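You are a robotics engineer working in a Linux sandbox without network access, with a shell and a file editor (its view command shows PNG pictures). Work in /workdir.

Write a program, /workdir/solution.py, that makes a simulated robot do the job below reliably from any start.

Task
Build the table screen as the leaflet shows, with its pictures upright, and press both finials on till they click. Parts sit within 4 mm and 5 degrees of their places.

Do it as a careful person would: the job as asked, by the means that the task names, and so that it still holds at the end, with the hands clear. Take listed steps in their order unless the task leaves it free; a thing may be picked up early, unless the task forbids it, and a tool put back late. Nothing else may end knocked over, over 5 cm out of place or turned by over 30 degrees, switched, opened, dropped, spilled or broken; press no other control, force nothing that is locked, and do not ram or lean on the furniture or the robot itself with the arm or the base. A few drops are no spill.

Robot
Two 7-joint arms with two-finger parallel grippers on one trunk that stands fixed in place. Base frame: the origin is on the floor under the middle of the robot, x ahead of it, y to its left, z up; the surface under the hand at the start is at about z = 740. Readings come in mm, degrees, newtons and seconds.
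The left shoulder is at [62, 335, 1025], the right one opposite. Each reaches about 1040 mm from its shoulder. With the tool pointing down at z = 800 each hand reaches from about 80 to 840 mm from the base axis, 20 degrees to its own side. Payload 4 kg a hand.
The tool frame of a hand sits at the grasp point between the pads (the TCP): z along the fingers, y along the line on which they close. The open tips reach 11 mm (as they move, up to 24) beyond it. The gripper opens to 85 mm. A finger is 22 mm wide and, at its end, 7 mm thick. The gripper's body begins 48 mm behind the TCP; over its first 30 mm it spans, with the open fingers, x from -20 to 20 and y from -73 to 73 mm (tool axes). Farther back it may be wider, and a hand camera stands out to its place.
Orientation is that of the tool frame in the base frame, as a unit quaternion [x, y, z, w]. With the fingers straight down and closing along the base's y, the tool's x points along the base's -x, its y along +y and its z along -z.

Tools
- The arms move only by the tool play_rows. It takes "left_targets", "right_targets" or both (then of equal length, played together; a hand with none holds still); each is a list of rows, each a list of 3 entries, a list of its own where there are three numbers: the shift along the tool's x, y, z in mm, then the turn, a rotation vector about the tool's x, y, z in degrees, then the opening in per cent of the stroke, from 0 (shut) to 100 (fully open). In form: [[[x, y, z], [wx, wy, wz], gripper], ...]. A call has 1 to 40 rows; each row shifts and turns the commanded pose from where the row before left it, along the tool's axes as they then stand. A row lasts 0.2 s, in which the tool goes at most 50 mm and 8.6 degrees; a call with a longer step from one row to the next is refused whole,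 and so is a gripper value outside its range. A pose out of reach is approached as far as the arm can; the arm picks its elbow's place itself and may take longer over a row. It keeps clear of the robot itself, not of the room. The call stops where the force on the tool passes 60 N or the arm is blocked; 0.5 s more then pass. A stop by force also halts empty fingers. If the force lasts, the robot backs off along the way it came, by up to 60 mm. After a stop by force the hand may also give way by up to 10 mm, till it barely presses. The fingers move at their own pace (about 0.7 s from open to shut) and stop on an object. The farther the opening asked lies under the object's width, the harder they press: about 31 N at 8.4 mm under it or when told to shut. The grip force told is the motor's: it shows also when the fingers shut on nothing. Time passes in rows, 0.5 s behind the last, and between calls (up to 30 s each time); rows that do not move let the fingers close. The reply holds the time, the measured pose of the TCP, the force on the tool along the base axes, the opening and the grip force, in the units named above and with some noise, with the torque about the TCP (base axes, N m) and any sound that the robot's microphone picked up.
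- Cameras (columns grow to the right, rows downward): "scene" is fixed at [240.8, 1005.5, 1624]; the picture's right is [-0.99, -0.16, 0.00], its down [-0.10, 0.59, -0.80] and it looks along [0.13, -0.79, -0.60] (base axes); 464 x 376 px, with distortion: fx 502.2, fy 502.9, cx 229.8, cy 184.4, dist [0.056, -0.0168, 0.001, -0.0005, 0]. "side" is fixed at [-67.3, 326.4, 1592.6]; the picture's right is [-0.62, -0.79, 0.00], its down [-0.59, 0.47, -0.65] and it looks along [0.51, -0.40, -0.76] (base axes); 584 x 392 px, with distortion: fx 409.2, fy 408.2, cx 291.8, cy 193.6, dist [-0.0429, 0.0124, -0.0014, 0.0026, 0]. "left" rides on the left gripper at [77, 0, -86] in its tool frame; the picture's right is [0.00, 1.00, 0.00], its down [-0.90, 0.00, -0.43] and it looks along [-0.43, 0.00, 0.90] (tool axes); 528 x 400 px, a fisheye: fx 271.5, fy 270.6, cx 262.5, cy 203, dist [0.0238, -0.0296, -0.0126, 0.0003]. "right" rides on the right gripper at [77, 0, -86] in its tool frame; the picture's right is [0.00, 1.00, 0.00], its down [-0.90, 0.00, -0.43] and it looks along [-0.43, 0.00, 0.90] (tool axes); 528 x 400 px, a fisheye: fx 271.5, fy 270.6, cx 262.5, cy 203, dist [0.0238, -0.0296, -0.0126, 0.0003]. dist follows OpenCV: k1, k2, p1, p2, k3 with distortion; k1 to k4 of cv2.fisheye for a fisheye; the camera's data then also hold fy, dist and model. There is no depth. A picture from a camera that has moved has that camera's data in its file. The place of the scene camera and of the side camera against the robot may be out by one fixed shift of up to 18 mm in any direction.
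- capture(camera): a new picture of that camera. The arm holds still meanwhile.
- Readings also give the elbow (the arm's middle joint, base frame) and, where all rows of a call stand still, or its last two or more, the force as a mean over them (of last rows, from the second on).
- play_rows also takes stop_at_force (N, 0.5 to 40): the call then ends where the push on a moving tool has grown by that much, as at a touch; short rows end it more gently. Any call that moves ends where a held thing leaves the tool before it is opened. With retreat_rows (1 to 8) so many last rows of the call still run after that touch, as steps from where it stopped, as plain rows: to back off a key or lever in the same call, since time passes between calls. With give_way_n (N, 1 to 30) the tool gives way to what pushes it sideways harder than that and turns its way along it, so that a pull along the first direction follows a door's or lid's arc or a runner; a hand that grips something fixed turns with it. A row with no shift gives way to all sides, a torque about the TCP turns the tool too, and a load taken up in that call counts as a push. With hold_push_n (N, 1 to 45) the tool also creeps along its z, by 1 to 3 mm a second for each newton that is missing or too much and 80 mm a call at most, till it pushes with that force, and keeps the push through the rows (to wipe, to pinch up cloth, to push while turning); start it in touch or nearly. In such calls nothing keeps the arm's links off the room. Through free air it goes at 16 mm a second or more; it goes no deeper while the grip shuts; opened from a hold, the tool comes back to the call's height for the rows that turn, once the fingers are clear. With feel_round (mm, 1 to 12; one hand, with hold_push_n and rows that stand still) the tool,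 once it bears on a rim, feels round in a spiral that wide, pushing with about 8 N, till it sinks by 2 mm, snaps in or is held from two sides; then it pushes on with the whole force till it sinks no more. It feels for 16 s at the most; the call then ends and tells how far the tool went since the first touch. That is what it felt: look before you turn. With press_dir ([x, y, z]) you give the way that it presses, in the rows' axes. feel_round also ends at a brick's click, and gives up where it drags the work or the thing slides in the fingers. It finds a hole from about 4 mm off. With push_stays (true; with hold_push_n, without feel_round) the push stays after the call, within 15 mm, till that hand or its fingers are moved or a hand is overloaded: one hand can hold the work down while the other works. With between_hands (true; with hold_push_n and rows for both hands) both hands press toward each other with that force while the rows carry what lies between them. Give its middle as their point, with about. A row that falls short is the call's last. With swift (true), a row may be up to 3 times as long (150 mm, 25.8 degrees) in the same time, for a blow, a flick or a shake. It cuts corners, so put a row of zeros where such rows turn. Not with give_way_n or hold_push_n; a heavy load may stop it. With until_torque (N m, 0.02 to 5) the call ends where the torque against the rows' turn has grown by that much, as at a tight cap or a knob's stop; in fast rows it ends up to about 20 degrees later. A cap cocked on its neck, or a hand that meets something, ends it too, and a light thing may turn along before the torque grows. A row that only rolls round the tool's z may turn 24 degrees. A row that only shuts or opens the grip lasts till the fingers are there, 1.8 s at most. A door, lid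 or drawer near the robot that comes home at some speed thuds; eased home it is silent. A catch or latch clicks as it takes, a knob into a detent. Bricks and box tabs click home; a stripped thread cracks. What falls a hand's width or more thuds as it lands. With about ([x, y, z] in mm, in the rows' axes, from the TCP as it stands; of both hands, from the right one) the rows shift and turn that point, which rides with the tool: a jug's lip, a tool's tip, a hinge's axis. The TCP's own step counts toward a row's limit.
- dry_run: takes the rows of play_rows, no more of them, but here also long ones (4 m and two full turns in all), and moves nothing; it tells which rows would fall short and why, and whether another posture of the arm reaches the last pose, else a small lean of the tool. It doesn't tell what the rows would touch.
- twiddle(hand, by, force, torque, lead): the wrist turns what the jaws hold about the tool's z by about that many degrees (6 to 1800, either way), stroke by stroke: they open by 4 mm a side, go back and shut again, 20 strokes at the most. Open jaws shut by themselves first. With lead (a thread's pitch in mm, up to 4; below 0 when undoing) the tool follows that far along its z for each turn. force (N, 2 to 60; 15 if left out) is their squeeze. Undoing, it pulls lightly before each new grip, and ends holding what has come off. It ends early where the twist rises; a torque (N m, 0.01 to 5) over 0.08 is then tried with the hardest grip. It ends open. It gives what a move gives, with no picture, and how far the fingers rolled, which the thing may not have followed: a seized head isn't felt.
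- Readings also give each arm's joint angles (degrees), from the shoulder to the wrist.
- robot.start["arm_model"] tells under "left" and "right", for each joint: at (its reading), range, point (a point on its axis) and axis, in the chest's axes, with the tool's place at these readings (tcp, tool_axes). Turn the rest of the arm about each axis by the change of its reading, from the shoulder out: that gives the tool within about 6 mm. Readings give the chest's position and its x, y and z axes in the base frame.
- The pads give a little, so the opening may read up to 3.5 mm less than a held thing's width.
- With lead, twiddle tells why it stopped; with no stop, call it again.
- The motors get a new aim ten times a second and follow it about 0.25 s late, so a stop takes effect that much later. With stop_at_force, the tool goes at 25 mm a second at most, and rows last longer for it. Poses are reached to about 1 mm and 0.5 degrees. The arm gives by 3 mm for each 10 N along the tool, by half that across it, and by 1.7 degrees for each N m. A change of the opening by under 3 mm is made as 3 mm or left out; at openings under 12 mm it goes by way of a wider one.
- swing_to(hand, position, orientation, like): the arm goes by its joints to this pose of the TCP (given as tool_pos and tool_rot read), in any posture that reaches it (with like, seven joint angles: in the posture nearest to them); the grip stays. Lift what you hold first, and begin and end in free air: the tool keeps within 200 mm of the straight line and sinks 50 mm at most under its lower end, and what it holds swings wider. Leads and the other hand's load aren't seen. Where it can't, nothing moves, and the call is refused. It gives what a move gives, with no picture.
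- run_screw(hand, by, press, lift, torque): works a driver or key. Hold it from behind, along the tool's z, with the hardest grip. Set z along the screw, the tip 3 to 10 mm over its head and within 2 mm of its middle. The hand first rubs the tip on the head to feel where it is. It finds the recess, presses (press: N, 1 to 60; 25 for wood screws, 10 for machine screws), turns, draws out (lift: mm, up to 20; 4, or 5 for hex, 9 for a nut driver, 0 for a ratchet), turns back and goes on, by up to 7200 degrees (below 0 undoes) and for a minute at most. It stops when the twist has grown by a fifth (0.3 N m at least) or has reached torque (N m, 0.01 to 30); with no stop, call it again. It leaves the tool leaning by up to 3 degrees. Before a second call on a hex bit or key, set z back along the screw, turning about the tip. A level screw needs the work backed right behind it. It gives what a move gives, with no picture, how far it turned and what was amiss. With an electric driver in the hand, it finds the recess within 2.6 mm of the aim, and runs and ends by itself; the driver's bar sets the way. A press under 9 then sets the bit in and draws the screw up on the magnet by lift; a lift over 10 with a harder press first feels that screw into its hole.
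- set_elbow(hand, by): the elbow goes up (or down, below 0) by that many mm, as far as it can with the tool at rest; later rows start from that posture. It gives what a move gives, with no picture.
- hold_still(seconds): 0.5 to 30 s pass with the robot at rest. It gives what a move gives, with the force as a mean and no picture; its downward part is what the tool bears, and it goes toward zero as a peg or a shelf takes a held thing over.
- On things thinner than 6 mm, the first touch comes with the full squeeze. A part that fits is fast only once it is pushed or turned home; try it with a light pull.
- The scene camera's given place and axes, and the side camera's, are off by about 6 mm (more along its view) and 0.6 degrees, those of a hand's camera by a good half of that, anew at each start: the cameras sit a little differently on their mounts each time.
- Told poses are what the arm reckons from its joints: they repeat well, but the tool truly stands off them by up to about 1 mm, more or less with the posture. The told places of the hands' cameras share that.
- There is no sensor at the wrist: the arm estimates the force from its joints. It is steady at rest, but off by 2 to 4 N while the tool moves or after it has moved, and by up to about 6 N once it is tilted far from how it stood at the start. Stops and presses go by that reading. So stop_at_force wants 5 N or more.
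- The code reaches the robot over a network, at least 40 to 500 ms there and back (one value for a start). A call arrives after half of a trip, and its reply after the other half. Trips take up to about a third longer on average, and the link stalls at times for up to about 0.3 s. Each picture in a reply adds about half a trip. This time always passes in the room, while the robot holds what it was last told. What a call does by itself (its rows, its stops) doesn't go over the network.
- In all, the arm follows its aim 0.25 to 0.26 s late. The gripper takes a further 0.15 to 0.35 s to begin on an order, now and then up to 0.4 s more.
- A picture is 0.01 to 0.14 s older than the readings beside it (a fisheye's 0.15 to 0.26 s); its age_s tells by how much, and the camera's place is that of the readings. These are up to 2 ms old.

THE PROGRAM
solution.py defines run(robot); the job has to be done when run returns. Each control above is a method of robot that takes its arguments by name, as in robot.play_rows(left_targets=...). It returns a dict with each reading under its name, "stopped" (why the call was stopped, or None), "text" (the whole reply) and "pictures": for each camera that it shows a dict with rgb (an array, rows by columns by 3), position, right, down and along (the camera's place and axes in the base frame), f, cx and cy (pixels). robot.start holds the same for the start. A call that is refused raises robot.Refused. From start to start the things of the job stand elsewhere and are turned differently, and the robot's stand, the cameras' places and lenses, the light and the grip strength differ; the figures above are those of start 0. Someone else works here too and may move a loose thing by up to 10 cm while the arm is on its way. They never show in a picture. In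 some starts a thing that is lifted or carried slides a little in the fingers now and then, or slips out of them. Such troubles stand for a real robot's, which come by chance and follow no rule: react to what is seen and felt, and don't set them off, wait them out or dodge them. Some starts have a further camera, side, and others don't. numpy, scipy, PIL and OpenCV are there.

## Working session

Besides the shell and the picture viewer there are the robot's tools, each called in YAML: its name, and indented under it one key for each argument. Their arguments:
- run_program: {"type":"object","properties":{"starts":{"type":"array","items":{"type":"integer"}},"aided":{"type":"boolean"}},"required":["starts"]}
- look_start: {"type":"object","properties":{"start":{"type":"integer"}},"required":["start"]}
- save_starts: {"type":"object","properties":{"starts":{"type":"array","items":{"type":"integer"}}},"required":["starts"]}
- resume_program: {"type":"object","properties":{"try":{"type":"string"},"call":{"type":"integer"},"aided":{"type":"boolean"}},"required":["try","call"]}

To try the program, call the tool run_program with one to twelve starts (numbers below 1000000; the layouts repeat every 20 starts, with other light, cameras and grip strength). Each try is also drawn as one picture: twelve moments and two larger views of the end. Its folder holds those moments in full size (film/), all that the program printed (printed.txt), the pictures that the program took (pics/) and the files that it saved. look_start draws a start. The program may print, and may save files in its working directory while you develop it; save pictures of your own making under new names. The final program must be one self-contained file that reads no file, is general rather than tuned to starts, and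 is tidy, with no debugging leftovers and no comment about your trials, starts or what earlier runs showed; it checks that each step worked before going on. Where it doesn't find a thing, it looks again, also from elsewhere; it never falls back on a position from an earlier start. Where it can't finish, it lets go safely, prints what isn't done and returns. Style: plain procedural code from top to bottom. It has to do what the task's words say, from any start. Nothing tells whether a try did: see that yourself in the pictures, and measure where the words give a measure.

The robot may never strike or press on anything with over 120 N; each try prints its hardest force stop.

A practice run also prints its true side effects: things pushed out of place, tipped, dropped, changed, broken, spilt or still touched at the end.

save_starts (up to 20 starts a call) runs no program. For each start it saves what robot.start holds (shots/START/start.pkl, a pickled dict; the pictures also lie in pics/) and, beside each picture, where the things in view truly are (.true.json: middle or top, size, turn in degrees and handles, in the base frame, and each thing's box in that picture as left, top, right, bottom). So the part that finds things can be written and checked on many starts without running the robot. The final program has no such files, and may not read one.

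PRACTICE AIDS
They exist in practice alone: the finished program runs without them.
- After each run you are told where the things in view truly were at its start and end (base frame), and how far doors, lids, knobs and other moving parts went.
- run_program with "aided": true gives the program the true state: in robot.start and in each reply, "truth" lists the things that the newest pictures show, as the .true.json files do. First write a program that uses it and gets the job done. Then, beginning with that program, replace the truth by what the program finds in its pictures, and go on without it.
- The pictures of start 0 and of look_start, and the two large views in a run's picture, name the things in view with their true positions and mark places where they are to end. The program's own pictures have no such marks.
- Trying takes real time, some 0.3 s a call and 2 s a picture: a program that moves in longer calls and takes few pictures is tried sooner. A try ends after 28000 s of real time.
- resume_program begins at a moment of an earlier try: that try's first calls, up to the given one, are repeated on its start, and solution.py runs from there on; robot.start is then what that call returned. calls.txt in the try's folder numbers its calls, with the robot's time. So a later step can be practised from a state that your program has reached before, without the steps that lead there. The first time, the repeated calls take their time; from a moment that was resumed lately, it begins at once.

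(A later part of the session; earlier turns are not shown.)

```bash
cd /workdir; export OMP_NUM_THREADS=1; cat > /tmp/t169.py <<'E'
import sys; sys.path.insert(0,'tools')
from dbg import *
m=module(); R=Run(m,'029_start169')
for sn in R.S:
    if sn[0]=='seat_part' and 225<sn[1]<240:
        hand,item,seat,drop=R.restore(sn)
        goal=m.tool_over(hand,seat,m.ARRIVAL['post']); coming=m.way_in(m.tool_over(hand,seat,drop))[::4]
        others=m.obstacles(hand)
        print(sn[1],hand,goal[:3,3],goal[:3,2],goal[:3,0],'base',m.the_base()['pose'][:3,3],m.heading(m.the_base()['pose'][:3,0]))
        print('rooms',[m.clearance_along(hand,[p],others) for p in (m.aimed(hand),goal)])
        print([(o['kind'],round(m.clearance_along(hand,[goal],[o]),1)) for o in others if m.clearance_along(hand,[goal],[o])<40])
        print('postures',[np.round(j) for j in m.postures(hand,[goal,*coming],others)])
        print('postures alone',[np.round(j) for j in m.postures(hand,[goal,*coming],m.things_about(item))])
        print('ways',len(list(m.ways_to(hand,goal,coming))))
        for end in m.postures(hand,[goal,*coming],others):
            hs=np.arange(goal[2,3],1250,35)
            print([ (round(p[2,3]),m.comfortable(hand,j,others,3)) for p,j in m.climb(hand,goal,end,hs,others,4)])
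E
python3 /tmp/t169.py
```

```text
229 right [ 492.27  106.56 1044.32] [ 0.  0. -1.] [-0.99 -0.12 -0.  ] base [501.78  27.14 739.99] 96.82254616112189
rooms [np.float64(35.28368843640018), np.float64(-45.950181971642984)]
[('brace', np.float64(32.3)), ('brace', np.float64(32.3)), ('forearm', np.float64(31.9)), ('hand', np.float64(-46.0))]
postures [array([ 45.,  46.,   0.,  38.,  -0.,  97., 142.]), array([ 38.,  48., -25.,  37.,  18.,  98., 134.]), array([ 53.,  46.,  25.,  38., -18.,  98., 149.]), array([ 32.,  52., -50.,  36.,  38., 101., 127.]), array([ 60.,  49.,  50.,  39., -36., 102., 156.]), array([ 29.,  58., -75.,  36.,  59., 108., 121.]), array([  29.,   58.,  -75.,   36., -121., -108.,  -59.]), array([  64.,   55.,   75.,   39.,  124., -108.,  -17.])]
postures alone [array([ 45.,  46.,   0.,  38.,  -0.,  97., 142.]), array([ 38.,  48., -25.,  37.,  18.,  98., 134.]), array([ 53.,  46.,  25.,  38., -18.,  98., 149.]), array([ 32.,  52., -50.,  36.,  38., 101., 127.]), array([ 60.,  49.,  50.,  39., -36., 102., 156.]), array([ 29.,  58., -75.,  36.,  59., 108., 121.]), array([  29.,   58.,  -75.,   36., -121., -108.,  -59.]), array([  64.,   55.,   75.,   39.,  124., -108.,  -17.])]
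ways 0
[(1044, True), (1044, True), (1044, True), (1044, True), (1044, True), (1044, True)]
[(1044, True), (1044, True), (1044, True), (1044, True), (1044, True), (1044, True)]
[(1044, True), (1044, True), (1044, True), (1044, True), (1044, True), (1044, True)]
[(1044, True), (1044, True), (1044, True), (1044, True), (1044, True), (1044, True)]
[(1044, True), (1044, True), (1044, True), (1044, True), (1044, True), (1044, True)]
[(1044, True), (1044, True), (1044, True), (1044, True), (1044, True), (1044, True)]
[(1044, True), (1044, True), (1044, True), (1044, True), (1044, True), (1044, True)]
[(1044, True), (1044, True), (1044, True), (1044, True), (1044, True), (1044, True)]
231 right [ 492.27  106.56 1044.32] [ 0.  0. -1.] [-0.99 -0.12 -0.  ] base [501.78  27.14 739.99] 96.82254616112189
rooms [45.0, np.float64(32.299999895524564)]
[('brace', np.float64(32.3)), ('brace', np.float64(32.3))]
postures [array([ 45.,  46.,   0.,  38.,  -0.,  97., 142.]), array([ 38.,  48., -25.,  37.,  18.,  98., 134.]), array([ 53.,  46.,  25.,  38., -18.,  98., 149.]), array([ 32.,  52., -50.,  36.,  38., 101., 127.]), array([ 60.,  49.,  50.,  39., -36., 102., 156.]), array([ 29.,  58., -75.,  36.,  59., 108., 121.]), array([  29.,   58.,  -75.,   36., -121., -108.,  -59.]), array([  64.,   55.,   75.,   39.,  124., -108.,  -17.])]
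postures alone [array([ 45.,  46.,   0.,  38.,  -0.,  97., 142.]), array([ 38.,  48., -25.,  37.,  18.,  98., 134.]), array([ 53.,  46.,  25.,  38., -18.,  98., 149.]), array([ 32.,  52., -50.,  36.,  38., 101., 127.]), array([ 60.,  49.,  50.,  39., -36., 102., 156.]), array([ 29.,  58., -75.,  36.,  59., 108., 121.]), array([  29.,   58.,  -75.,   36., -121., -108.,  -59.]), array([  64.,   55.,   75.,   39.,  124., -108.,  -17.])]
ways 0
[(1044, True), (1079, True), (1079, True), (1079, True), (1079, True), (1079, True)]
[(1044, True), (1079, True), (1079, True), (1079, True), (1079, True), (1079, True)]
[(1044, True), (1079, True), (1079, True), (1079, True), (1079, True), (1079, True)]
[(1044, True), (1079, True), (1079, True), (1079, True), (1079, True), (1079, True)]
[(1044, True), (1079, True), (1079, True), (1079, True), (1079, True), (1079, True)]
[(1044, True), (1079, True), (1079, True), (1079, True), (1079, True), (1079, True)]
[(1044, True), (1079, True), (1079, True), (1079, True), (1079, True), (1079, True)]
[(1044, True), (1079, True), (1079, True), (1079, True), (1079, True), (1079, True)]
231 right [ 492.27  106.56 1044.32] [ 0.  0. -1.] [-0.99 -0.12 -0.  ] base [501.78  27.14 739.99] 96.82254616112189
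rooms [45.0, np.float64(32.299999895524564)]
[('brace', np.float64(32.3)), ('brace', np.float64(32.3))]
postures [array([ 45.,  46.,   0.,  38.,  -0.,  97., 142.]), array([ 38.,  48., -25.,  37.,  18.,  98., 134.]), array([ 53.,  46.,  25.,  38., -18.,  98., 149.]), array([ 32.,  52., -50.,  36.,  38., 101., 127.]), array([ 60.,  49.,  50.,  39., -36., 102., 156.]), array([ 29.,  58., -75.,  36.,  59., 108., 121.]), array([  29.,   58.,  -75.,   36., -121., -108.,  -59.]), array([  64.,   55.,   75.,   39.,  124., -108.,  -17.])]
postures alone [array([ 45.,  46.,   0.,  38.,  -0.,  97., 142.]), array([ 38.,  48., -25.,  37.,  18.,  98., 134.]), array([ 53.,  46.,  25.,  38., -18.,  98., 149.]), array([ 32.,  52., -50.,  36.,  38., 101., 127.]), array([ 60.,  49.,  50.,  39., -36., 102., 156.]), array([ 29.,  58., -75.,  36.,  59., 108., 121.]), array([  29.,   58.,  -75.,   36., -121., -108.,  -59.]), array([  64.,   55.,   75.,   39.,  124., -108.,  -17.])]
ways 0
[(1044, True), (1079, True), (1079, True), (1079, True), (1079, True), (1079, True)]
[(1044, True), (1079, True), (1079, True), (1079, True), (1079, True), (1079, True)]
[(1044, True), (1079, True), (1079, True), (1079, True), (1079, True), (1079, True)]
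[(1044, True), (1079, True), (1079, True), (1079, True), (1079, True), (1079, True)]
[(1044, True), (1079, True), (1079, True), (1079, True), (1079, True), (1079, True)]
[(1044, True), (1079, True), (1079, True), (1079, True), (1079, True), (1079, True)]
[(1044, True), (1079, True), (1079, True), (1079, True), (1079, True), (1079, True)]
[(1044, True), (1079, True), (1079, True), (1079, True), (1079, True), (1079, True)]
```

```bash
cd /workdir; export OMP_NUM_THREADS=1; python3 tools/calls.py runs/029_start165 465 475 200;  python3 tools/calls.py runs/029_start167 294 304 200; cat > /tmp/t.py <<'E'
import sys; sys.path.insert(0,'tools')
from dbg import *
m=module()
for run,call,name in (('029_start165',474,'top rail'),('029_start167',303,'middle rail')):
    R=Run(m,run)
    sn=[x for x in R.S if x[0]=='close_on' and x[1]<call][-1]
    hand,item,grasp,pose=R.restore(sn)
    print(run,sn[1],hand,grasp['cost'],grasp['width'],m.arms[hand]['opening'],'\n',item['pose'],'\n',pose)
    print('tip in part',m.carry(m.inverse(item['pose'])@pose,m.tip_reach(grasp['width'])*m.Z), 'lowest',m.lowest_point(item))
    for i in range(sn[1]-3,call+2):
        o=R.L[i][2]
        if isinstance(o,dict) and o.get('truth'):
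            print(i,R.L[i][0],[(t['centre'],t['yaw'],t['tilt']) for t in o['truth'] if t['name']==name])
E
python3 /tmp/t.py
```

```text
465 play_ l 953.6 1r [0 0 0] [0 0 0] g33  -> [425.4 304.6 870.7] F [-1.   1.4 -3.3] w 28.4 0.0 q [  4  22   1 116   0  42 165] 
466 swing l 965.7 [ 21.4  23.3   0.  128.   26.5  17.9 -57.2] -> [431.1 228.6 836.1] F [-2.9  2.8 -2.9] w 28.4 0.0 q [ 22  23   1 128  25  18 -56] 
467 hold_still 966.8 [(28.4, [-2.9, 2.8, -2.9]), (85.2, [0.2, -0.1, -1.3])]
468 capture left
469 play_ l 968.1 2r [ 1.1  0.1 10.2] [0. 0. 0.] g33  -> [435.  229.4 825.8] F [-2.   0.9 -1.3] w 28.4 0.0 q [ 23  25   2 128  26  16 -56] 
470 play_ l 970.2 5r [ 0.  0. 35.] [0. 0. 0.] g33 {'stop_at_force': 10} -> [443.6 231.  791.9] F [-1.   0.5 -3.3] w 28.4 0.1 q [ 25  31   7 129  28   9 -58] 
471 play_ l 972.2 7r [ 0.  0. 20.] [0. 0. 0.] g33 {'stop_at_force': 8} -> [448.7 232.7 772.8] F [-2.1  0.7 -1.2] w 28.4 0.0 q [ 26  34   9 129  28   5 -58] 
472 play_ l 973.5 1r [0 0 0] [0 0 0] g0  -> [448.8 232.5 772.9] F [-2.1  0.8 -1.3] w 0.0 28.0 q [ 26  34   9 128  28   5 -58] 
473 play_ l 974.9 1r [0 0 0] [0 0 0] g33  -> [448.8 232.5 772.9] F [-2.1  0.8 -1.3] w 28.1 0.1 q [ 26  34   9 128  28   5 -58] 
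474 play_ l 978.2 9r [  0.   0. -65.] [0. 0. 0.] g33 {'stop_at_force': 10} -> [432.7 229.2 836.3] F [-2.1  2.7 -4.5] w 28.1 0.1 q [ 22  23   2 128  24  18 -55] 
475 swing l 987.1 [-22.2  11.8   0.   83.1  -0.   85.1 102.3] -> [ 429.9  479.9 1099.8] F [-0.4  1.5 -2.4] w 28.1 0.1 q [-24  12  -3  83   0  85 102] 
294 play_ l 536.1 1r [0 0 0] [0 0 0] g26  -> [358.7 348.1 877. ] F [ 1.2  2.6 -0.6] w 22.9 0.1 q [ -5  14  -2 127   1  38  58] ['head pan, tilt: [-1.3, 57.2]']
295 swing l 539.0 [  1.9  27.6   0.  114.    1.3  38.2  97.9] -> [452.  320.3 841. ] F [-1.5  1.4  0.5] w 22.9 0.0 q [  2  28   1 114   0  39  99] ['head pan, tilt: [-1.3, 57.2]']
296 hold_still 540.1 [(22.9, [-1.5, 1.5, 0.5]), (85.3, [-1.8, 1.5, -0.7])]
297 capture left
298 play_ l 541.2 2r [-1.3 -0.6 10. ] [ 0.   0.  -0.1] g26  -> [451.9 322.4 831. ] F [-0.2  0.4 -0.2] w 22.9 0.1 q [  2  29   1 114   0  37  99] ['head pan, tilt: [-1.3, 57.2]']
299 play_ l 543.2 5r [ 0.  0. 35.] [0. 0. 0.] g26 {'stop_at_force': 10} -> [452.8 322.4 796.2] F [-1.   0.7  1.2] w 22.9 0.0 q [  2  34   0 116   1  31  99] ['head pan, tilt: [-1.3, 57.2]']
300 play_ l 545.2 7r [ 0.  0. 20.] [0. 0. 0.] g26 {'stop_at_force': 8} -> [452.3 322.7 776. ] F [-0.6  1.4  1.6] w 22.9 0.0 q [  2  36   0 116   1  28  98] ['head pan, tilt: [-1.3, 57.2]']
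301 play_ l 546.4 1r [0 0 0] [0 0 0] g0  -> [452.3 322.7 776.2] F [-0.7  1.3  1.5] w 0.0 23.1 q [  2  36   0 116   1  28  98] ['head pan, tilt: [-1.3, 57.2]']
302 play_ l 547.7 1r [0 0 0] [0 0 0] g26  -> [452.3 322.7 776.2] F [-0.8  1.3  1.6] w 22.9 0.0 q [  2  36   0 116   1  28  98] ['head pan, tilt: [-1.3, 57.2]']
303 play_ l 550.9 9r [  0.   0. -65.] [0. 0. 0.] g26 {'stop_at_force': 10} -> [452.5 321.9 841.2] F [-0.9  0.5 -2.3] w 22.9 0.0 q [  3  28   2 114   0  39 100] ['head pan, tilt: [-1.3, 57.2]']
304 swing l 554.1 [-22.3  11.8   0.   83.2   0.   85.  102.3] -> [ 430.4  481.  1100.1] F [ 1.1  0.3 -2.1] w 22.9 0.0 q [-21  12   2  83  -1  85 103] ['head pan, tilt: [-1.3, 57.2]']
029_start165 469 left 17.0 12 28 
 [[  0.98   0.     0.2  390.6 ]
 [  0.2    0.01  -0.98 226.88]
 [ -0.01   1.     0.01 752.31]
 [  0.     0.     0.     1.  ]] 
 [[  0.95   0.2    0.25 449.17]
 [  0.19  -0.98   0.05 232.5 ]
 [  0.25   0.    -0.97 772.86]
 [  0.     0.     0.     1.  ]]
tip in part [64.78 -2.9   5.98] lowest 740.7742030405964
466 swing_to [([393.0, 209.0, 751.0], 11.0, 90)]
467 hold_still [([393.0, 209.0, 751.0], 11.0, 90)]
468 capture [([393.0, 209.0, 751.0], 11.0, 90)]
469 play_rows [([389.0, 134.0, 751.0], 0.0, 91)]
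470 play_rows [([389.0, 135.0, 751.0], 0.0, 90)]
471 play_rows [([389.0, 135.0, 751.0], 0.0, 90)]
472 play_rows [([389.0, 135.0, 751.0], 0.0, 90)]
473 play_rows [([389.0, 135.0, 751.0], 0.0, 90)]
474 play_rows [([389.0, 135.0, 751.0], 0.0, 90)]
475 swing_to [([389.0, 135.0, 751.0], 0.0, 90)]
029_start167 298 left 9.0 16.5 22.5 
 [[ -0.18  -0.96   0.23 456.24]
 [ -0.98   0.18  -0.03 357.14]
 [ -0.01  -0.23  -0.97 764.06]
 [  0.     0.     0.     1.  ]] 
 [[ -0.18  -0.98   0.   451.46]
 [ -0.98   0.18   0.01 322.25]
 [ -0.01  -0.    -1.   776.75]
 [  0.     0.     0.     1.  ]]
tip in part [35.    1.05 11.38] lowest 747.8758850344797
295 swing_to [([456.0, 356.0, 756.0], -100.0, 0)]
296 hold_still [([456.0, 356.0, 756.0], -100.0, 0)]
297 capture [([456.0, 356.0, 756.0], -100.0, 0)]
298 play_rows [([494.0, 383.0, 756.0], -101.0, 0)]
299 play_rows [([499.0, 387.0, 756.0], -101.0, 0)]
300 play_rows [([499.0, 387.0, 756.0], -101.0, 0)]
301 play_rows [([499.0, 387.0, 756.0], -101.0, 0)]
302 play_rows [([499.0, 387.0, 756.0], -101.0, 0)]
303 play_rows [([499.0, 387.0, 756.0], -101.0, 0)]
304 swing_to [([499.0, 387.0, 756.0], -101.0, 0)]
```

```bash
cd /workdir; export OMP_NUM_THREADS=1; grep survey runs/029_start167/notes.txt | cut -c1-420; cat > /tmp/t.py <<'E'
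import sys; sys.path.insert(0,'tools')
from dbg import *
m=module(); spy(m)
R=Run(m,'029_start167')
last=None
for i,e in enumerate(R.L):
    o=e[2]
    if isinstance(o,dict) and o.get('truth'):
        c=[(t['centre'],t['yaw'],t['tilt']) for t in o['truth'] if t['name']=='middle rail']
        if c and c!=last and i<360: print(i,e[0],c); last=c
for sn in R.S:
    if sn[0] in('look_around','fit_part','survey') and sn[1]<300:
        R.restore(sn)
        for it in m.of_kind('middle rail'): print(sn[0],sn[1],m.middle_of(it),it['pose'][2,:3],m.heading(it['pose'][:3,0]),m.in_rack(it))
E
python3 /tmp/t.py; sed -n 1,298p src/a_shapes.py | grep -n -A14 "^RACKS\|^ALIKE\|^RESTS\|^NEARLY\|^MARKS" | head -70
```

```text
[26 t48] survey [('base', 0), ('leaflet', 0.68), ('post boa', 0.86), ('panel bo', 0.8), ('post', 0.86), ('post', 0.82), ('plum pan', 0.84), ('narrow p', 0.81), ('brace', 0.86), ('brace', 0.87), ('brace', 0.83), ('brace', 0.93), ('top rail', 0.58), ('middle r', 0.77), ('finial', 0.67), ('finial', 0.57)]
[331 t609] survey [('base', 0), ('brace', 0.86), ('brace', 0.87), ('brace', 0.83), ('brace', 0.93), ('post', 0.86), ('post', 0.82), ('narrow p', 0.81), ('leaflet', 0.73), ('post boa', 0.85), ('panel bo', 0.79), ('plum pan', 0.81), ('top rail', 0.67), ('finial', 0.65), ('finial', 0.61), ('middle r', 0.65)]
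[377 t720] survey [('base', 0), ('brace', 0.86), ('brace', 0.87), ('brace', 0.83), ('brace', 0.93), ('post', 0.86), ('post', 0.82), ('narrow p', 0.81), ('leaflet', 0.64), ('post boa', 0.84), ('panel bo', 0.78), ('plum pan', 0.76), ('top rail', 0.66), ('finial', 0.7), ('finial', 0.67), ('middle r', 0.61)]
[573 t1135] survey [('base', 0), ('brace', 0.86), ('brace', 0.87), ('brace', 0.83), ('brace', 0.93), ('post', 0.86), ('post', 0.82), ('narrow p', 0.81), ('middle r', 0.61), ('plum pan', 0.76), ('top rail', 0.66), ('leaflet', 0.68), ('post boa', 0.8), ('panel bo', 0.84), ('finial', 0.59), ('finial', 0.68)]
0 start [([456.0, 356.0, 756.0], -100.0, 0)]
298 play_rows [([494.0, 383.0, 756.0], -101.0, 0)]
299 play_rows [([499.0, 387.0, 756.0], -101.0, 0)]
348 play_rows [([501.0, 387.0, 756.0], -102.0, 0)]
349 play_rows [([501.0, 386.0, 811.0], -102.0, 0)]
350 play_rows [([500.0, 387.0, 1022.0], -102.0, 0)]
351 swing_to [([553.0, 287.0, 756.0], -94.0, 180)]
fit_part 26 [459.   356.62 757.52] [ 0.   -0.34 -0.94] -100.06530581509516 False
fit_part 57 [459.   356.62 757.52] [ 0.   -0.34 -0.94] -100.06530581509516 False
fit_part 89 [459.   356.62 757.52] [ 0.   -0.34 -0.94] -100.06530581509516 False
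fit_part 126 [459.   356.62 757.52] [ 0.   -0.34 -0.94] -100.06530581509516 False
fit_part 161 [459.   356.62 757.52] [ 0.   -0.34 -0.94] -100.06530581509516 False
fit_part 202 [459.   356.62 757.52] [ 0.   -0.34 -0.94] -100.06530581509516 False
fit_part 244 [459.   356.62 757.52] [ 0.   -0.34 -0.94] -100.06530581509516 False
fit_part 282 [459.   356.62 757.52] [ 0.   -0.34 -0.94] -100.06530581509516 False
look_around 282 [459.   356.62 757.52] [ 0.   -0.34 -0.94] -100.06530581509516 False
185:RACKS = {"post board": [("brace", shift(-23.3, y, 25)) for y in (93, 31, -31, -93)]
186-         + [("post", shift(69.5, y, 30) @ turn(z=180)) for y in (50, -50)],
187-         "panel board": [("narrow panel", shift(25, 0, 9) @ turn(z=90)), ("plum panel", shift(95, 0, 9) @ turn(z=90))]}
188-
189-# How each kind of thing may lie about, and the turns that leave it looking the same.
190:RESTS = {"brace": [turn(x=90), turn(x=-90), turn(y=-90)],
191-         "post": [turn(y=90) @ turn(z=a) for a in (0, 90, 180, 270)],
192-         "narrow panel": [turn(), turn(x=90)], "plum panel": [turn(), turn(x=90)],
193-         "middle rail": [turn(), turn(x=90)], "top rail": [turn(), turn(x=97)], "finial": [turn(y=89), turn()]}
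194-HALF_TURNS = [turn(), turn(z=180)]
195:ALIKE = {"base": HALF_TURNS, "narrow panel": HALF_TURNS, "plum panel": HALF_TURNS, "top rail": HALF_TURNS,
196-         "middle rail": HALF_TURNS + [shift(z=14) @ turn(x=180), shift(z=14) @ turn(y=180)],
197-         "finial": [turn(z=a) for a in range(0, 360, 15)]}
198-# Turns about its middle after which a part looks nearly the same.
199:NEARLY_ALIKE = {"post": [turn(z=a) @ turn(x=b) for a in (0, 90, 180, 270) for b in (0, 180)],
200-                "narrow panel": [turn(), turn(y=180)], "plum panel": [turn(), turn(y=180)],
201-                "finial": [turn(), turn(x=180)]}
202-# What tells these apart is the post's groove and the plum panel's waves: spots on the mark, steps from there to
203-# plain spots, and the weights with which brightness, redness and yellowness rise over such a step.
204:MARKS = {"post": ([(10, 0, z) for z in range(10, 151, 7)], [(0, 6.8, 0), (0, -6.8, 0)], (1, 0.6, 0.5)),
205-         "plum panel": ([(x, 0, 10) for x in range(-63, 64, 7)], [(0, 0, 84)], (0, 0, 1))}
206-
207-
208-def tip_reach(width):
209-    """How far the fingertips stand beyond the TCP at this opening."""
210-    return np.sqrt(57.15 ** 2 - (width / 2 - 5) ** 2) - 32.6
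211-
212-
213-@lru_cache(maxsize=None)
214-def hand_shape(width):
215-    """The gripper at this opening, with its camera and the wrist, in the tool frame. The pads come first."""
216-    half, tip = width / 2, tip_reach(width)
217-    pads = [box((-11, 11), (s * half, s * (half + 6.5)), (tip - 37.5, tip), ROBOT) for s in SIDES]
218-    backs = [box((-8, 8), (s * (half + 6), s * (half + 13.5)), (tip - 42, tip - 6), ROBOT) for s in SIDES]
```

```bash
cd /workdir; export OMP_NUM_THREADS=1; cat src/b_vision.py; sed -n 95,183p src/a_shapes.py
```

```text
# ---------------------------------------------------------------- pictures

# Usual brightness, redness and yellowness of each stuff, in units of how much these vary.
LOOKS = np.array([[0, 0, 0], [-2.2, 4.5, 0], [0, 0, 0], [-0.8, -2.0, 4.0], [-5.5, 1.0, -1.5], [-1.7, 0, -1.8],
                  [-2.2, -3.5, -2.5], [0.3, 0, -1.8], [-4.5, 0, -2.0]])


def make_view(picture, hand, tool, width):
    axes = Rotation.from_matrix(np.array([picture["right"], picture["down"], picture["along"]]).T)
    told = shift(*picture["position"])
    told[:3, :3] = axes.as_matrix()
    rgb = np.asarray(picture["rgb"], np.float32)
    red, green, blue = np.log(cv2.GaussianBlur(rgb, (0, 0), 0.8) + 10).transpose(2, 0, 1)
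    looks = np.dstack([(red + green + blue) / 3 / 0.4, (red - green - 0.6 * (green - blue)) / 0.1,
                       (green - blue) / 0.13])
    return {"hand": hand, "told": told, "pose": told, "width": width, "gripper": hand_at(tool, width),
            "rgb": rgb, "light": 255 * (rgb / 255) ** 2.2, "looks": looks,
            "focus": np.array([picture["f"], picture["fy"]]), "centre": np.array([picture["cx"], picture["cy"]]),
            "lens": np.array(picture["dist"])}


def to_pixels(view, points):
    """Pixels of points given in the camera's own axes."""
    across = np.hypot(points[..., 0], points[..., 1]) + 1e-9
    angle = np.minimum(np.arctan2(across, points[..., 2]), 1.25)
    bent = angle * np.polyval(np.r_[view["lens"][::-1], 1.0], angle ** 2)
    return points[..., :2] * (bent / across)[..., None] * view["focus"] + view["centre"]


def to_rays(view, pixels):
    angles = np.linspace(0, 1.25, 50)
    flat = (pixels - view["centre"]) / view["focus"]
    bent = angles * np.polyval(np.r_[view["lens"][::-1], 1.0], angles ** 2)
    angle = np.interp(np.linalg.norm(flat, axis=1), bent, angles)
    return np.c_[unit(flat) * np.sin(angle)[:, None], np.cos(angle)] @ view["pose"][:3, :3].T


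def project(view, points):
    return to_pixels(view, carry(inverse(view["pose"]), points))


def in_picture(view, pixels):
    size = np.array(view["rgb"].shape[1::-1])
    return ((pixels > 4) & (pixels < size - 5)).all(-1) & (
        np.linalg.norm((pixels - view["centre"]) / view["focus"], axis=-1) < 0.93)


def sample(image, pixels):
    pixels = pixels.astype(np.float32)
    return cv2.remap(image, pixels[..., 0], pixels[..., 1], cv2.INTER_CUBIC, borderMode=cv2.BORDER_REPLICATE)


def outline(view, item, others):
    """The item's edge points that should show in this view, and the change of looks across each."""
    form, eye = item["shape"], view["pose"][:3, 3]
    points = carry(item["pose"], form["points"])
    rays, far = unit(points - eye), np.linalg.norm(points - eye, axis=1)
    sideways = np.cross(rays, form["tangents"] @ item["pose"][:3, :3].T)
    chosen = np.flatnonzero((np.linalg.norm(sideways, axis=1) > 0.25) & in_picture(view, project(view, points)))
    rays, far, sideways = rays[chosen], far[chosen], unit(sideways[chosen])
    items = [item] + [one for one in others + [view["gripper"]] if one is not item and "view" not in item]
    offsets = np.array([-2.0, -0.25, 0.25, 2.0])[:, None, None] / view["focus"][0]
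    hits = cast(eye, unit(rays + offsets * sideways).reshape(-1, 3), items)
    distance, stuff, owner = (values.reshape(4, -1) for values in hits)
    good = ((owner[1:3] == 0) & (abs(distance[1:3] - far) < 4)).any(0) & (distance[1:3] > far - 4).all(0)
    blurred = (stuff == ROBOT) & (owner != 0) & ((distance < far + 2) | (stuff != BRASS).all(0))
    good &= (stuff[0] == stuff[1]) & (stuff[2] == stuff[3]) & ~blurred.any(0)
    change = LOOKS[stuff[2]] - LOOKS[stuff[1]]
    good &= np.linalg.norm(change, axis=1) > 1
    chosen = chosen[good]
    return {"points": form["points"][chosen], "sideways": sideways[good] @ item["pose"][:3, :3],
            "change": unit(change[good])}


def find_edges(view, edges, seen_as, reach):
    """Looks across each edge point for the expected change. Gives pixels, normals and which were found."""
    points = carry(seen_as, edges["points"])
    pixels = to_pixels(view, points)
    normals = unit(to_pixels(view, points + 0.2 * edges["sideways"] @ seen_as[:3, :3].T) - pixels)
    tangents = normals[:, ::-1] * [1, -1]
    steps = np.arange(-reach - 4, reach + 4.01, 0.5)
    lines = pixels[:, None] + steps[None, :, None] * normals[:, None]
    looks, rgb = (sum(sample(image, lines + side * tangents[:, None]) for side in (-1, 0, 1)) / 3
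                  for image in (view["looks"], view["light"]))
    level = np.einsum("nsc,nc->ns", looks, edges["change"])
    rise = level[:, 10:-6] - level[:, 6:-10]
    best = (np.minimum(rise, 2.5 + 0.15 * rise) * (1 - 0.35 * (steps[8:-8] / (reach + 1)) ** 2)).argmax(1)
    rows = np.arange(len(best))
    found = rise[rows, best] > 0.55
    best = best + 8
    contrast = unit(rgb[rows, best + 4] - rgb[rows, best - 4])
    level = np.einsum("nsc,nc->ns", rgb, contrast)
    window = best[:, None] + np.arange(-4, 5)
    slope = level[rows[:, None], window + 2] - level[rows[:, None], window - 2]
    peak = slope[:, 1:-1].argmax(1) + 1
    before, top, after = (slope[rows, peak + k] for k in (-1, 0, 1))
    fraction = np.clip(0.5 * (after - before) / np.maximum(2 * top - before - after, 1e-3), -0.5, 0.5)
    offset = steps[best] + 0.5 * (peak - 4 + fraction)
    return pixels + offset[:, None] * normals, normals, found, offset


def adjust(pairs, seen_as, spread, reaches, start=None):
    """Finds the numbers for which the edges of all (view, outline) pairs meet those in the pictures.

    seen_as(numbers) gives each pair's pose in its camera; spread tells how far each number may be from zero.
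    Also gives, for each pair, how many edge points are met and how many there are."""
    numbers = np.zeros(len(spread)) if start is None else start.copy()
    used = [i for i, (_, edges) in enumerate(pairs) if len(edges["points"])]
    for reach in reaches:
        poses = np.array(seen_as(numbers))
        slopes = np.array([np.array(seen_as(numbers + 1e-3 * e)) - poses for e in np.eye(len(spread))]) / 1e-3
        matrix, errors = [np.zeros((0, len(spread)))], [np.zeros(0)]
        for i in used:
            view, edges = pairs[i]
            _, normals, found, offset = find_edges(view, edges, poses[i], reach)
            points = carry(poses[i], edges["points"])
            pixels = to_pixels(view, points)
            pull = np.stack([((to_pixels(view, points + 0.01 * e) - pixels) * normals).sum(1) / 0.01
                             for e in np.eye(3)], axis=1)
            lever = pull[:, :, None] * np.c_[edges["points"], np.ones(len(points))][:, None, :]
            matrix.append((lever.reshape(-1, 12) @ slopes[:, i, :3].reshape(-1, 12).T)[found])
            errors.append(offset[found])
        matrix, errors = np.vstack(matrix), np.concatenate(errors)
        change = np.zeros(len(spread))
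        for scale in np.maximum(reach * np.array([0.8, 0.5, 0.3, 0.25]), 0.5):
            weights = 1 / (1 + ((errors - matrix @ change) / scale) ** 2) / max(1.0, scale) ** 2
            change = np.linalg.solve((matrix.T * weights) @ matrix + np.diag(1 / spread ** 2),
                                     (matrix.T * weights) @ errors - numbers / spread ** 2)
        numbers = numbers + change
    poses, tally = seen_as(numbers), np.zeros((len(pairs), 2))
    for i in used:
        _, _, found, offset = find_edges(*pairs[i], poses[i], 2)
        tally[i] = (found * np.clip(2 - abs(offset) / 0.7, 0, 1)).sum(), len(found)
    return numbers, tally


def fit(views, items, others, freedoms, rounds=((9, 6, 4), (3, 2, 2))):
    """Moves items and cameras till the items' edges meet the pictures; gives the share met for each item.

    A freedom is (members, pivot, spread): the members move together about the pivot's axes, or each about
    its own if there is none. An item with a view of its own is looked for in that view alone."""
    members = views + items
    first = [member["pose"] for member in members]
    moves = [[k for k, freedom in enumerate(freedoms) if among(member, freedom[0])] for member in members]
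    pivots = [None if pivot is None else (pivot, inverse(pivot)) for _, pivot, _ in freedoms]
    spread = np.maximum(np.concatenate([freedom[2] for freedom in freedoms]), 1e-3)
    links = [(v, len(views) + i) for v, view in enumerate(views) for i, item in enumerate(items)
             if item.get("view", view) is view]

    def poses_for(numbers):
        steps, poses = [nudge(step) for step in numbers.reshape(-1, 6)], []
        for pose, chosen in zip(first, moves):
            for k in chosen:
                pose = pose @ steps[k] if pivots[k] is None else pivots[k][0] @ steps[k] @ pivots[k][1] @ pose
            poses.append(pose)
        return np.array(poses)

    def seen_as(numbers):
        poses = poses_for(numbers)
        return inverse(poses[[v for v, _ in links]]) @ poses[[i for _, i in links]]

    numbers, present = None, [item for item in items if "view" not in item]
    present += [other for other in others if not among(other, items)]
    for reaches in rounds:
        pairs = [(members[v], outline(members[v], members[i], present)) for v, i in links]
        numbers, tally = adjust(pairs, seen_as, spread, reaches, numbers)
        for member, pose in zip(members, poses_for(numbers)):
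            member["pose"] = pose
    owners = np.array([i for _, i in links]) - len(views)
    return [tally[owners == i, 0].sum() / (tally[owners == i, 1].sum() + 8) for i in range(len(items))]

def box(xs, ys, zs, stuff):
    return solid([(x, y, z) for x in xs for y in ys for z in zs], stuff)


def about(middle, half):
    return middle - half, middle + half


def slab(outline, half, stuff):
    return solid([(x, y, z) for x, z in outline for y in (-half, half)], stuff)


def lathed(profile, stuff, x=0.0, sides=16):
    angles = np.arange(sides) * 2 * np.pi / sides
    return solid([(x + r * np.cos(a), r * np.sin(a), z) for r, z in profile for a in angles], stuff)


def shape(solids, spacing=4.0, shows=lambda x, y, z: True):
    """A union of solids, with points along their edges, as far as these show well."""
    points, tangents = [], []
    for one in solids:
        for first, second in one["edges"]:
            start, run = one["corners"][first], one["corners"][second] - one["corners"][first]
            count = max(1, round(np.linalg.norm(run) / spacing))
            along = [point for point in start + np.outer(np.arange(0.5, count) / count, run) if shows(*point)]
            points += along
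            tangents += [unit(run)] * len(along)
    corners = np.vstack([one["corners"] for one in solids])
    middle = (corners.min(0) + corners.max(0)) / 2
    return {"solids": solids, "points": np.array(points), "tangents": np.array(tangents), "corners": corners,
            "middle": middle, "half": corners.max(0) - middle, "radius": np.linalg.norm(corners - middle, axis=1).max()}


def mirrored(outline):
    return outline + [(-x, z) for x, z in outline]


def panel(height):
    return shape([box((-76, 76), (-3, 3), (0, height), BRASS),
                  box((-71.7, 71.7), (-3.05, 3.05), (3, height - 0.6), ENAMEL)])


def board(fittings):
    return shape([box((-120, 120), (-120, 120), (0, BOARD - 0.1), PALE),
                  box((-115, 115), (-115, 115), (1, BOARD), FELT)] + fittings, 10.0)


SIDES = (-1, 1)
SHAPES = {
    "base": shape(
        [box((-65, 65), (-15, 15), (8, 32.8), WOOD)]
        + [box(about(80 * s, 16), (-62, 62), (0, 33), WOOD) for s in SIDES]
        + [box(about(80 * s, 6.3), (-6.3, 6.3), (32, 33.05), DARK) for s in SIDES]
        + [box(about(80 * s, 3.25), about(28.5 * t, 8.3), (32, 33.05), DARK) for s in SIDES for t in SIDES]),
    "brace": shape([
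        slab([(-18, 0), (26, 0), (27, 8), (25.5, 13), (12, 20.5), (-18, 20.5)], 5, WOOD),
        slab([(-18, 20), (12.3, 20), (12, 33), (9.5, 37.5), (-2, 44), (-18, 44)], 5, WOOD),
        slab([(-18, 43), (-2, 43), (-2, 57), (-5, 61), (-15, 63), (-18, 60.5)], 5, WOOD),
        box((-8, 8), (-3, 3), (-13.7, 1), PALE)], 3.0),
    "post": shape([
        box((-10, 3), (-10, 10), (0, 160), WOOD), box((2, 10), (-10, -3.5), (0, 160), WOOD),
        box((2, 10), (3.5, 10), (0, 160), WOOD), box((-6, 6), (-6, 6), (-19.7, 0), PALE),
        lathed([(3, 159), (3, 181.5), (2.2, 182.5)], BRASS, -3, 12)]),
    "narrow panel": panel(40),
    "middle rail": shape([box((-68, 68), (-8, 8), (0.2, 13.8), WOOD), box((-76, 76), (-2.8, 2.8), (0.3, 13.7), PALE)]),
    "plum panel": panel(104),
    "top rail": shape(
        [box((-103, 103), (-11, 11), (0, 12), WOOD), slab(mirrored([(49, 11), (45, 21)]), 5, WOOD),
         slab(mirrored([(29.5, 20.5), (19, 30)]), 5, WOOD), slab(mirrored([(10, 29.5), (1, 36)]), 5, WOOD)]
        + [lathed([(4.2, -0.05), (4.2, 12.05)], DARK, 83 * s, 12) for s in SIDES]),
    "finial": shape([lathed([(9, 0), (9, 12)], BRASS), lathed([(3.5, -0.05), (3.5, 1)], DARK),
                     lathed([(6.3, 12), (8.9, 16.5), (9.1, 19), (7.6, 22), (0.8, 29)], BRASS)], 2.0),
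    "post board": board([box((-41, -5), (-108, 108), (5, 25), PALE), box((53, 86), (-70, 70), (5, 30), PALE)]),
    "panel board": board([box(about(x, 13.5), about(50 * s, 8), (5, 23), PALE) for x in (25, 95) for s in SIDES]),
    "leaflet": shape([slab([(-96.5, 0), (36, 265), (38, 264), (-94.5, 0)], 210, PAPER),
                      slab([(-90, 0), (20, 215), (96.5, 0)], 130, NOTHING)], 12.0),
    "table": shape([box((200, 1150), (-800, 900), (-30, 0), PALE)], 2000.0),
    "wall": shape([box((-300, 1150), (-30, 0), (0, 900), NOTHING)], 2000.0),
    "upper arm": shape([lathed([(60, 0), (80, 330), (80, 440), (45, 480)], ROBOT, sides=8)], 40.0),
    "forearm": shape([lathed([(60, 0), (52, 330)], ROBOT, sides=8)], 25.0),
    "mast": shape([box((-70, 0), (-35, 35), (0, 900), ROBOT)], 40.0),
    "unseen things": shape([box((250, 900), (-700, 700), (0, 240), NOTHING)], 2000.0),
}

# Where the parts belong on the base, in the order of the leaflet, and where they wait on the boards.
SEATS = ([("brace", shift(80 * s, 28.5 * t, 33) @ turn(z=90 * t)) for s in SIDES for t in SIDES]
         + [("post", shift(80 * s, 0, 33) @ turn(z=90 + 90 * s)) for s in SIDES]
         + [("narrow panel", shift(z=33)), ("middle rail", shift(z=73)), ("plum panel", shift(z=87)),
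```

```bash
cd /workdir; export OMP_NUM_THREADS=1; cat > /tmp/t.py <<'E'
import sys; sys.path.insert(0,'tools')
from dbg import *
m=module()
R=Run(m,'029_start167')
sn=[x for x in R.S if x[0]=='look_closely' and 340<x[1]<346][0]
hand,item=R.restore(sn)
views=m.look(R,hand)
m.scene[:]=m.things_about(item)
ims=[]
a=m.best_match('middle rail',views,[item['pose']]); print(a['share'],m.middle_of(a),a['pose'][2,:3])
ims.append(draw(m,views[0],[a],m.scene+m.grippers(views),scale=3,crop=True))
p=m.shift(499,387,749)@m.turn(z=-101)
b=m.best_match('middle rail',views,[p]); print(b['share'],m.middle_of(b),b['pose'][2,:3])
ims.append(draw(m,views[0],[b],m.scene+m.grippers(views),scale=3,crop=True))
ims.append(draw(m,views[0],[],[],scale=1))
pack(ims)
E
python3 /tmp/t.py
```

```text
0.5696617324176982 [500.41 387.16 759.2 ] [0.   0.3  0.95]
0.7343464585918833 [499.2  388.26 756.  ] [-0. -0.  1.]
```

View /workdir/v/a.png

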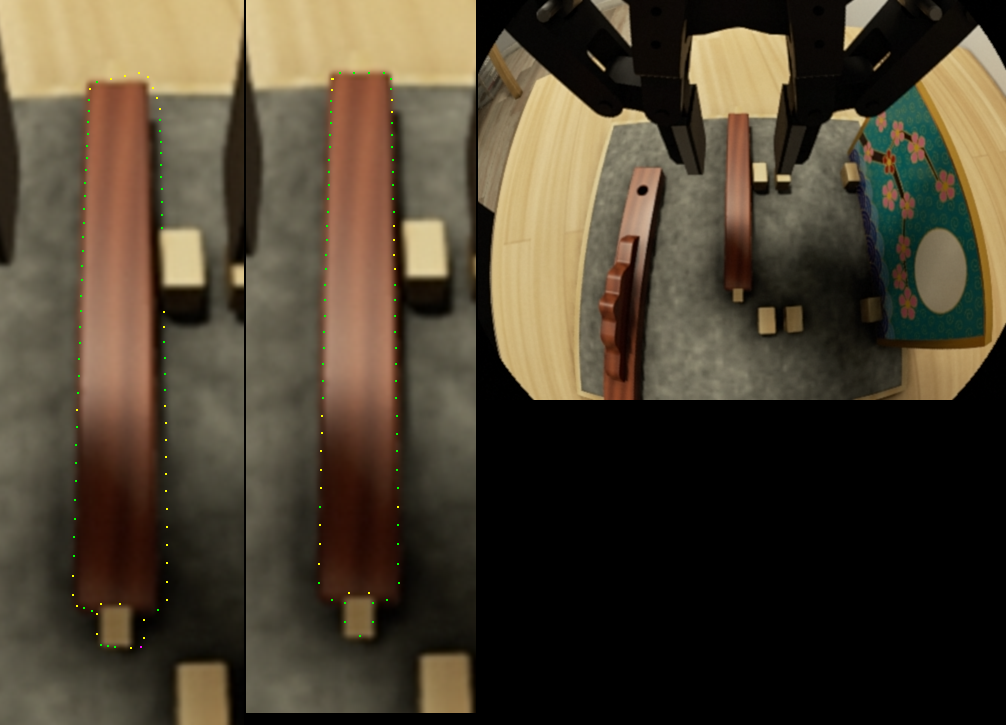

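```bash
cd /workdir; cat > /tmp/t.py <<'E'
import re,glob,collections
n=collections.Counter(); 
for f in sorted(glob.glob('runs/02[2-9]_start*/notes.txt')):
    for l in open(f):
        mm=re.match(r'\[(\d+) t\d+\] close [lr] ([a-z ]+) \[.*?\] ([\d.]+) d .*E\[(.*?)\] y\S+ t([\d.]+)/(\d+)',l)
        if mm:
            k=mm[2]; e,t=float(mm[5]),float(mm[6]); E=[float(v) for v in mm[4].split()]
            if k=='middle rail': e,t=min(e,180-e),min(t,180-t)
            n[k]+=1
            if abs(e-t)>6 or abs(E[2])>2.5: print(f[5:-10],mm[1],k,mm[3],E,e,t)
print(n)
E
python3 /tmp/t.py
```

```text
023_start40 575 finial 0.65 [-1.5, -0.4, 0.8] 80.4 88.0
023_start40 699 finial 0.53 [0.9, -3.9, 1.5] 63.7 88.0
023_start50 307 brace 0.42 [4.9, 10.2, -16.7] 90.2 90.0
023_start50 311 brace 0.4 [3.1, 11.5, -16.7] 90.2 90.0
024_start60 421 finial 0.49 [1.1, 0.7, -0.1] 75.7 88.0
024_start65 572 finial 0.58 [-2.7, 2.0, -0.8] 78.8 89.0
024_start66 438 finial 0.4 [0.2, 1.0, -0.6] 79.5 88.0
024_start70 844 middle rail 0.52 [0.7, 0.5, 2.2] 15.0 0.0
024_start70 1059 finial 0.65 [-0.0, 0.5, 0.5] 77.6 88.0
024_start78 478 finial 0.69 [-1.7, -1.1, 0.0] 79.7 88.0
025_start81 407 brace 0 [32.3, 122.6, -33.4] 90.9 0.0
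025_start82 626 narrow panel 0.54 [11.1, -29.6, -5.8] 20.8 0.0
025_start82 659 narrow panel 0.72 [-19.0, -6.3, 1.5] 7.3 0.0
025_start99 426 middle rail 0.68 [-0.3, 1.3, 1.3] 25.7 18.0
027_start140 589 middle rail 0.49 [-0.1, 0.0, 1.1] 11.6 0.0
027_start140 748 finial 0.54 [-0.8, -0.9, 0.5] 76.4 88.0
027_start140 797 finial 0.46 [-2.0, -2.0, 0.7] 74.3 88.0
027_start141 323 middle rail 0.56 [0.7, -0.6, 1.5] 16.8 0.0
027_start142 773 finial 0 [-129.5, -51.2, 94.8] 56.0 90.0
027_start142 808 finial 0 [-87.6, -47.1, 61.2] 35.9 90.0
027_start142 816 finial 0 [-87.6, -47.1, 61.2] 35.9 90.0
027_start142 824 finial 0 [-87.6, -47.1, 61.2] 35.9 90.0
027_start142 831 finial 0 [-87.6, -47.1, 61.2] 35.9 90.0
027_start142 837 finial 0 [-87.6, -47.1, 61.2] 35.9 90.0
027_start142 896 finial 0 [-44.8, -18.0, 37.4] 42.3 90.0
027_start142 930 finial 0 [-44.7, -12.9, 40.2] 42.3 90.0
027_start142 1016 finial 0 [-43.3, -18.0, 37.5] 42.7 90.0
027_start142 1022 finial 0 [-43.3, -18.0, 37.5] 42.7 90.0
027_start142 1028 finial 0 [-43.3, -18.0, 37.5] 42.7 90.0
027_start142 1034 finial 0 [-43.3, -18.0, 37.5] 42.7 90.0
027_start143 729 finial 0.67 [-1.8, -1.1, 1.0] 79.2 88.0
027_start147 649 middle rail 0.52 [2.4, 0.2, 0.6] 11.3 0.0
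027_start147 699 middle rail 0.53 [0.9, -0.1, 0.3] 10.6 0.0
027_start150 510 narrow panel 0.86 [0.7, 0.8, -0.0] 60.4 120.0
027_start150 724 finial 0.52 [0.6, 0.3, 0.4] 81.8 88.0
027_start150 775 finial 0.6 [0.8, 1.4, 1.2] 81.9 88.0
029_start161 309 middle rail 0.63 [-0.6, 0.7, 1.3] 7.8 0.0
029_start161 482 finial 0.71 [-0.4, 0.8, 1.2] 81.4 88.0
029_start163 502 finial 0.56 [-1.0, -1.4, 0.6] 81.7 88.0
029_start166 425 finial 0.48 [-1.3, 1.7, -0.8] 79.9 88.0
029_start167 297 middle rail 0.48 [1.9, 0.9, 1.3] 13.5 0.0
029_start167 344 middle rail 0.57 [1.4, 0.2, 3.2] 17.4 0.0
029_start168 565 finial 0 [-13.4, 53.4, -2.5] 68.6 88.0
029_start169 359 middle rail 0.41 [0.6, 1.4, 0.6] 11.7 0.0
029_start171 304 middle rail 0.66 [2.3, 0.3, 2.1] 19.69999999999999 0.0
029_start172 335 middle rail 0.42 [0.3, -0.5, 0.7] 10.6 0.0
Counter({'brace': 386, 'finial': 150, 'post': 123, 'middle rail': 80, 'narrow panel': 76, 'plum panel': 58, 'top rail': 56})
```

```bash
cd /workdir; export OMP_NUM_THREADS=1; cat tools/evalr.py | head -60; nproc
```

```text
"""replays surveys offline: usage evalr.py RUN[:k] ...  (k-th survey, default all)"""
import sys; sys.path.insert(0,'/workdir/tools')
from dbg import *
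from multiprocessing import Pool
def views_between(m,R,a,b):
    V=[]; truth=[]
    for i in range(a+1,b+1):
        n,k,o=R.L[i]
        if n=='hold_still':
            R.i=i-1; V+=m.look(R,R.L[i+1][1]['camera']); truth=truth+R.truth
    return V,truth
def one(arg):
    run,*ks=arg.split(':'); m=module(); R=Run(m,run); out=[]
    S=[(x,(R.S+[(0,len(R.L)-1)])[j+1][1]) for j,x in enumerate(R.S) if x[0]=='survey']
    for k,(sn,end) in enumerate(S):
        if ks and str(k) not in ks: continue
        if k>2 and not ks: break
        R.restore(sn)
        for a in m.arms.values(): a.setdefault('offset',None)
        if m.holder(): continue
        if k==0:
            m.set_up_arms(R.L[0][2])
            for h in m.HANDS: m.learn_table_looks(m.make_view(R.L[0][2]['pictures'][h],h,m.where(h),m.arms[h]['width']))
        V,truth=views_between(m,R,sn[1],end); V=V[:8]
        if os.environ.get('SET'): exec(os.environ['SET'],m.__dict__)
        t=time.time()
        try: m.recognise(V)
        except m.Trouble as e: out.append(f'{run} {k} TROUBLE {e}'); continue
        R.truth=truth; s=f'{run} s{k} {time.time()-t:.0f}s'
        for it in m.scene[3:]:
            if 'seat' in it: continue
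            tr=R.true(it); e=np.linalg.norm(m.middle_of(it)-tr['centre']) if tr else -1
            if e>(8 if it['kind']!='leaflet' else 25) or it.get('share',1)<0.5 or (tr and it['kind']!='finial' and abs(np.degrees(np.arccos(min(1,abs(it['pose'][2,2]))))-min(tr['tilt'],180-tr['tilt']))>12): s+=f" | {it['kind']} err {e:.0f} sh {it.get('share',0):.2f}"
        for kind in dict(m.SEATS):
            d=sum(p==kind for p,_ in m.SEATS)-len(m.of_kind(kind))
            if d: s+=f' | MISSING {d} {kind}'
        out.append(s)
    return out
if __name__=='__main__':
    for o in Pool(2).imap(one,sys.argv[1:]):
        for l in o: print(l,flush=True)
1
```

```bash
cd /workdir; export OMP_NUM_THREADS=1; cat > /tmp/t.py <<'E'
import sys; sys.path.insert(0,'tools')
from dbg import *
import re
m=module()
src=source(); 
i=src.index('def best_match'); j=src.index('def grippers')
exec(src[i:j].replace('            if item["share"] > best_share','            LOG.append((round(item["share"],2),may_tilt,round(np.degrees(np.arcsin(abs(item["pose"][2,0])))),round(np.degrees(np.arcsin(abs(item["pose"][2,1])))),middle_of(item)))\n            if item["share"] > best_share'),m.__dict__)
for run,call in (('024_start70',844),('025_start99',426),('027_start140',589),('027_start141',323),('027_start147',649),('027_start147',699),('029_start161',309),('029_start167',297),('029_start167',344),('029_start169',359),('029_start171',304),('029_start172',335)):
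    R=Run(m,run)
    sn=[x for x in R.S if x[0]=='look_around' and x[1]<call][-1]
    item,=R.restore(sn)
    V=[]
    for i in range(sn[1]+1,call):
        if R.L[i][0]=='hold_still' and len(V)<3:
            R.i=i-1; V+=m.look(R,R.L[i+1][1]['camera'])
    tr=R.true(item); m.LOG=[]
    m.find_again(item,lambda:m.tell_apart(item,V))
    L=[l[:4] for l in m.LOG if np.linalg.norm(l[4]-tr['centre'])<8]
    print(run,call,'tilt',tr['tilt'],'level',max([l for l in L if not l[1] and l[3]<45],default=None),'tilted',max([l for l in L if l[1]],default=None))
E
time python3 /tmp/t.py
```

```text
024_start70 844 tilt 0 level (np.float64(0.71), False, 0, 0) tilted (np.float64(0.77), True, 0, 1)
025_start99 426 tilt 18 level (np.float64(0.38), False, 0, 0) tilted (np.float64(0.78), True, 3, 26)
027_start140 589 tilt 0 level (np.float64(0.62), False, 0, 0) tilted (np.float64(0.7), True, 0, 12)
027_start141 323 tilt 0 level (np.float64(0.59), False, 0, 0) tilted (np.float64(0.71), True, 0, 12)
027_start147 649 tilt 0 level (np.float64(0.55), False, 0, 0) tilted (np.float64(0.76), True, 1, 13)
027_start147 699 tilt 0 level (np.float64(0.58), False, 0, 0) tilted (np.float64(0.74), True, 0, 11)
029_start161 309 tilt 0 level (np.float64(0.62), False, 0, 0) tilted (np.float64(0.68), True, 0, 16)
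029_start167 297 tilt 0 level (np.float64(0.52), False, 0, 0) tilted (np.float64(0.78), True, 1, 15)
029_start167 344 tilt 0 level (np.float64(0.48), False, 0, 0) tilted (np.float64(0.71), True, 0, 17)
029_start169 359 tilt 0 level (np.float64(0.56), False, 0, 0) tilted (np.float64(0.64), True, 1, 11)
029_start171 304 tilt 0 level (np.float64(0.58), False, 0, 0) tilted (np.float64(0.69), True, 0, 21)
029_start172 335 tilt 0 level (np.float64(0.64), False, 0, 0) tilted (np.float64(0.69), True, 0, 8)
real	0m34.715s
user	0m33.660s
sys	0m1.725s
```

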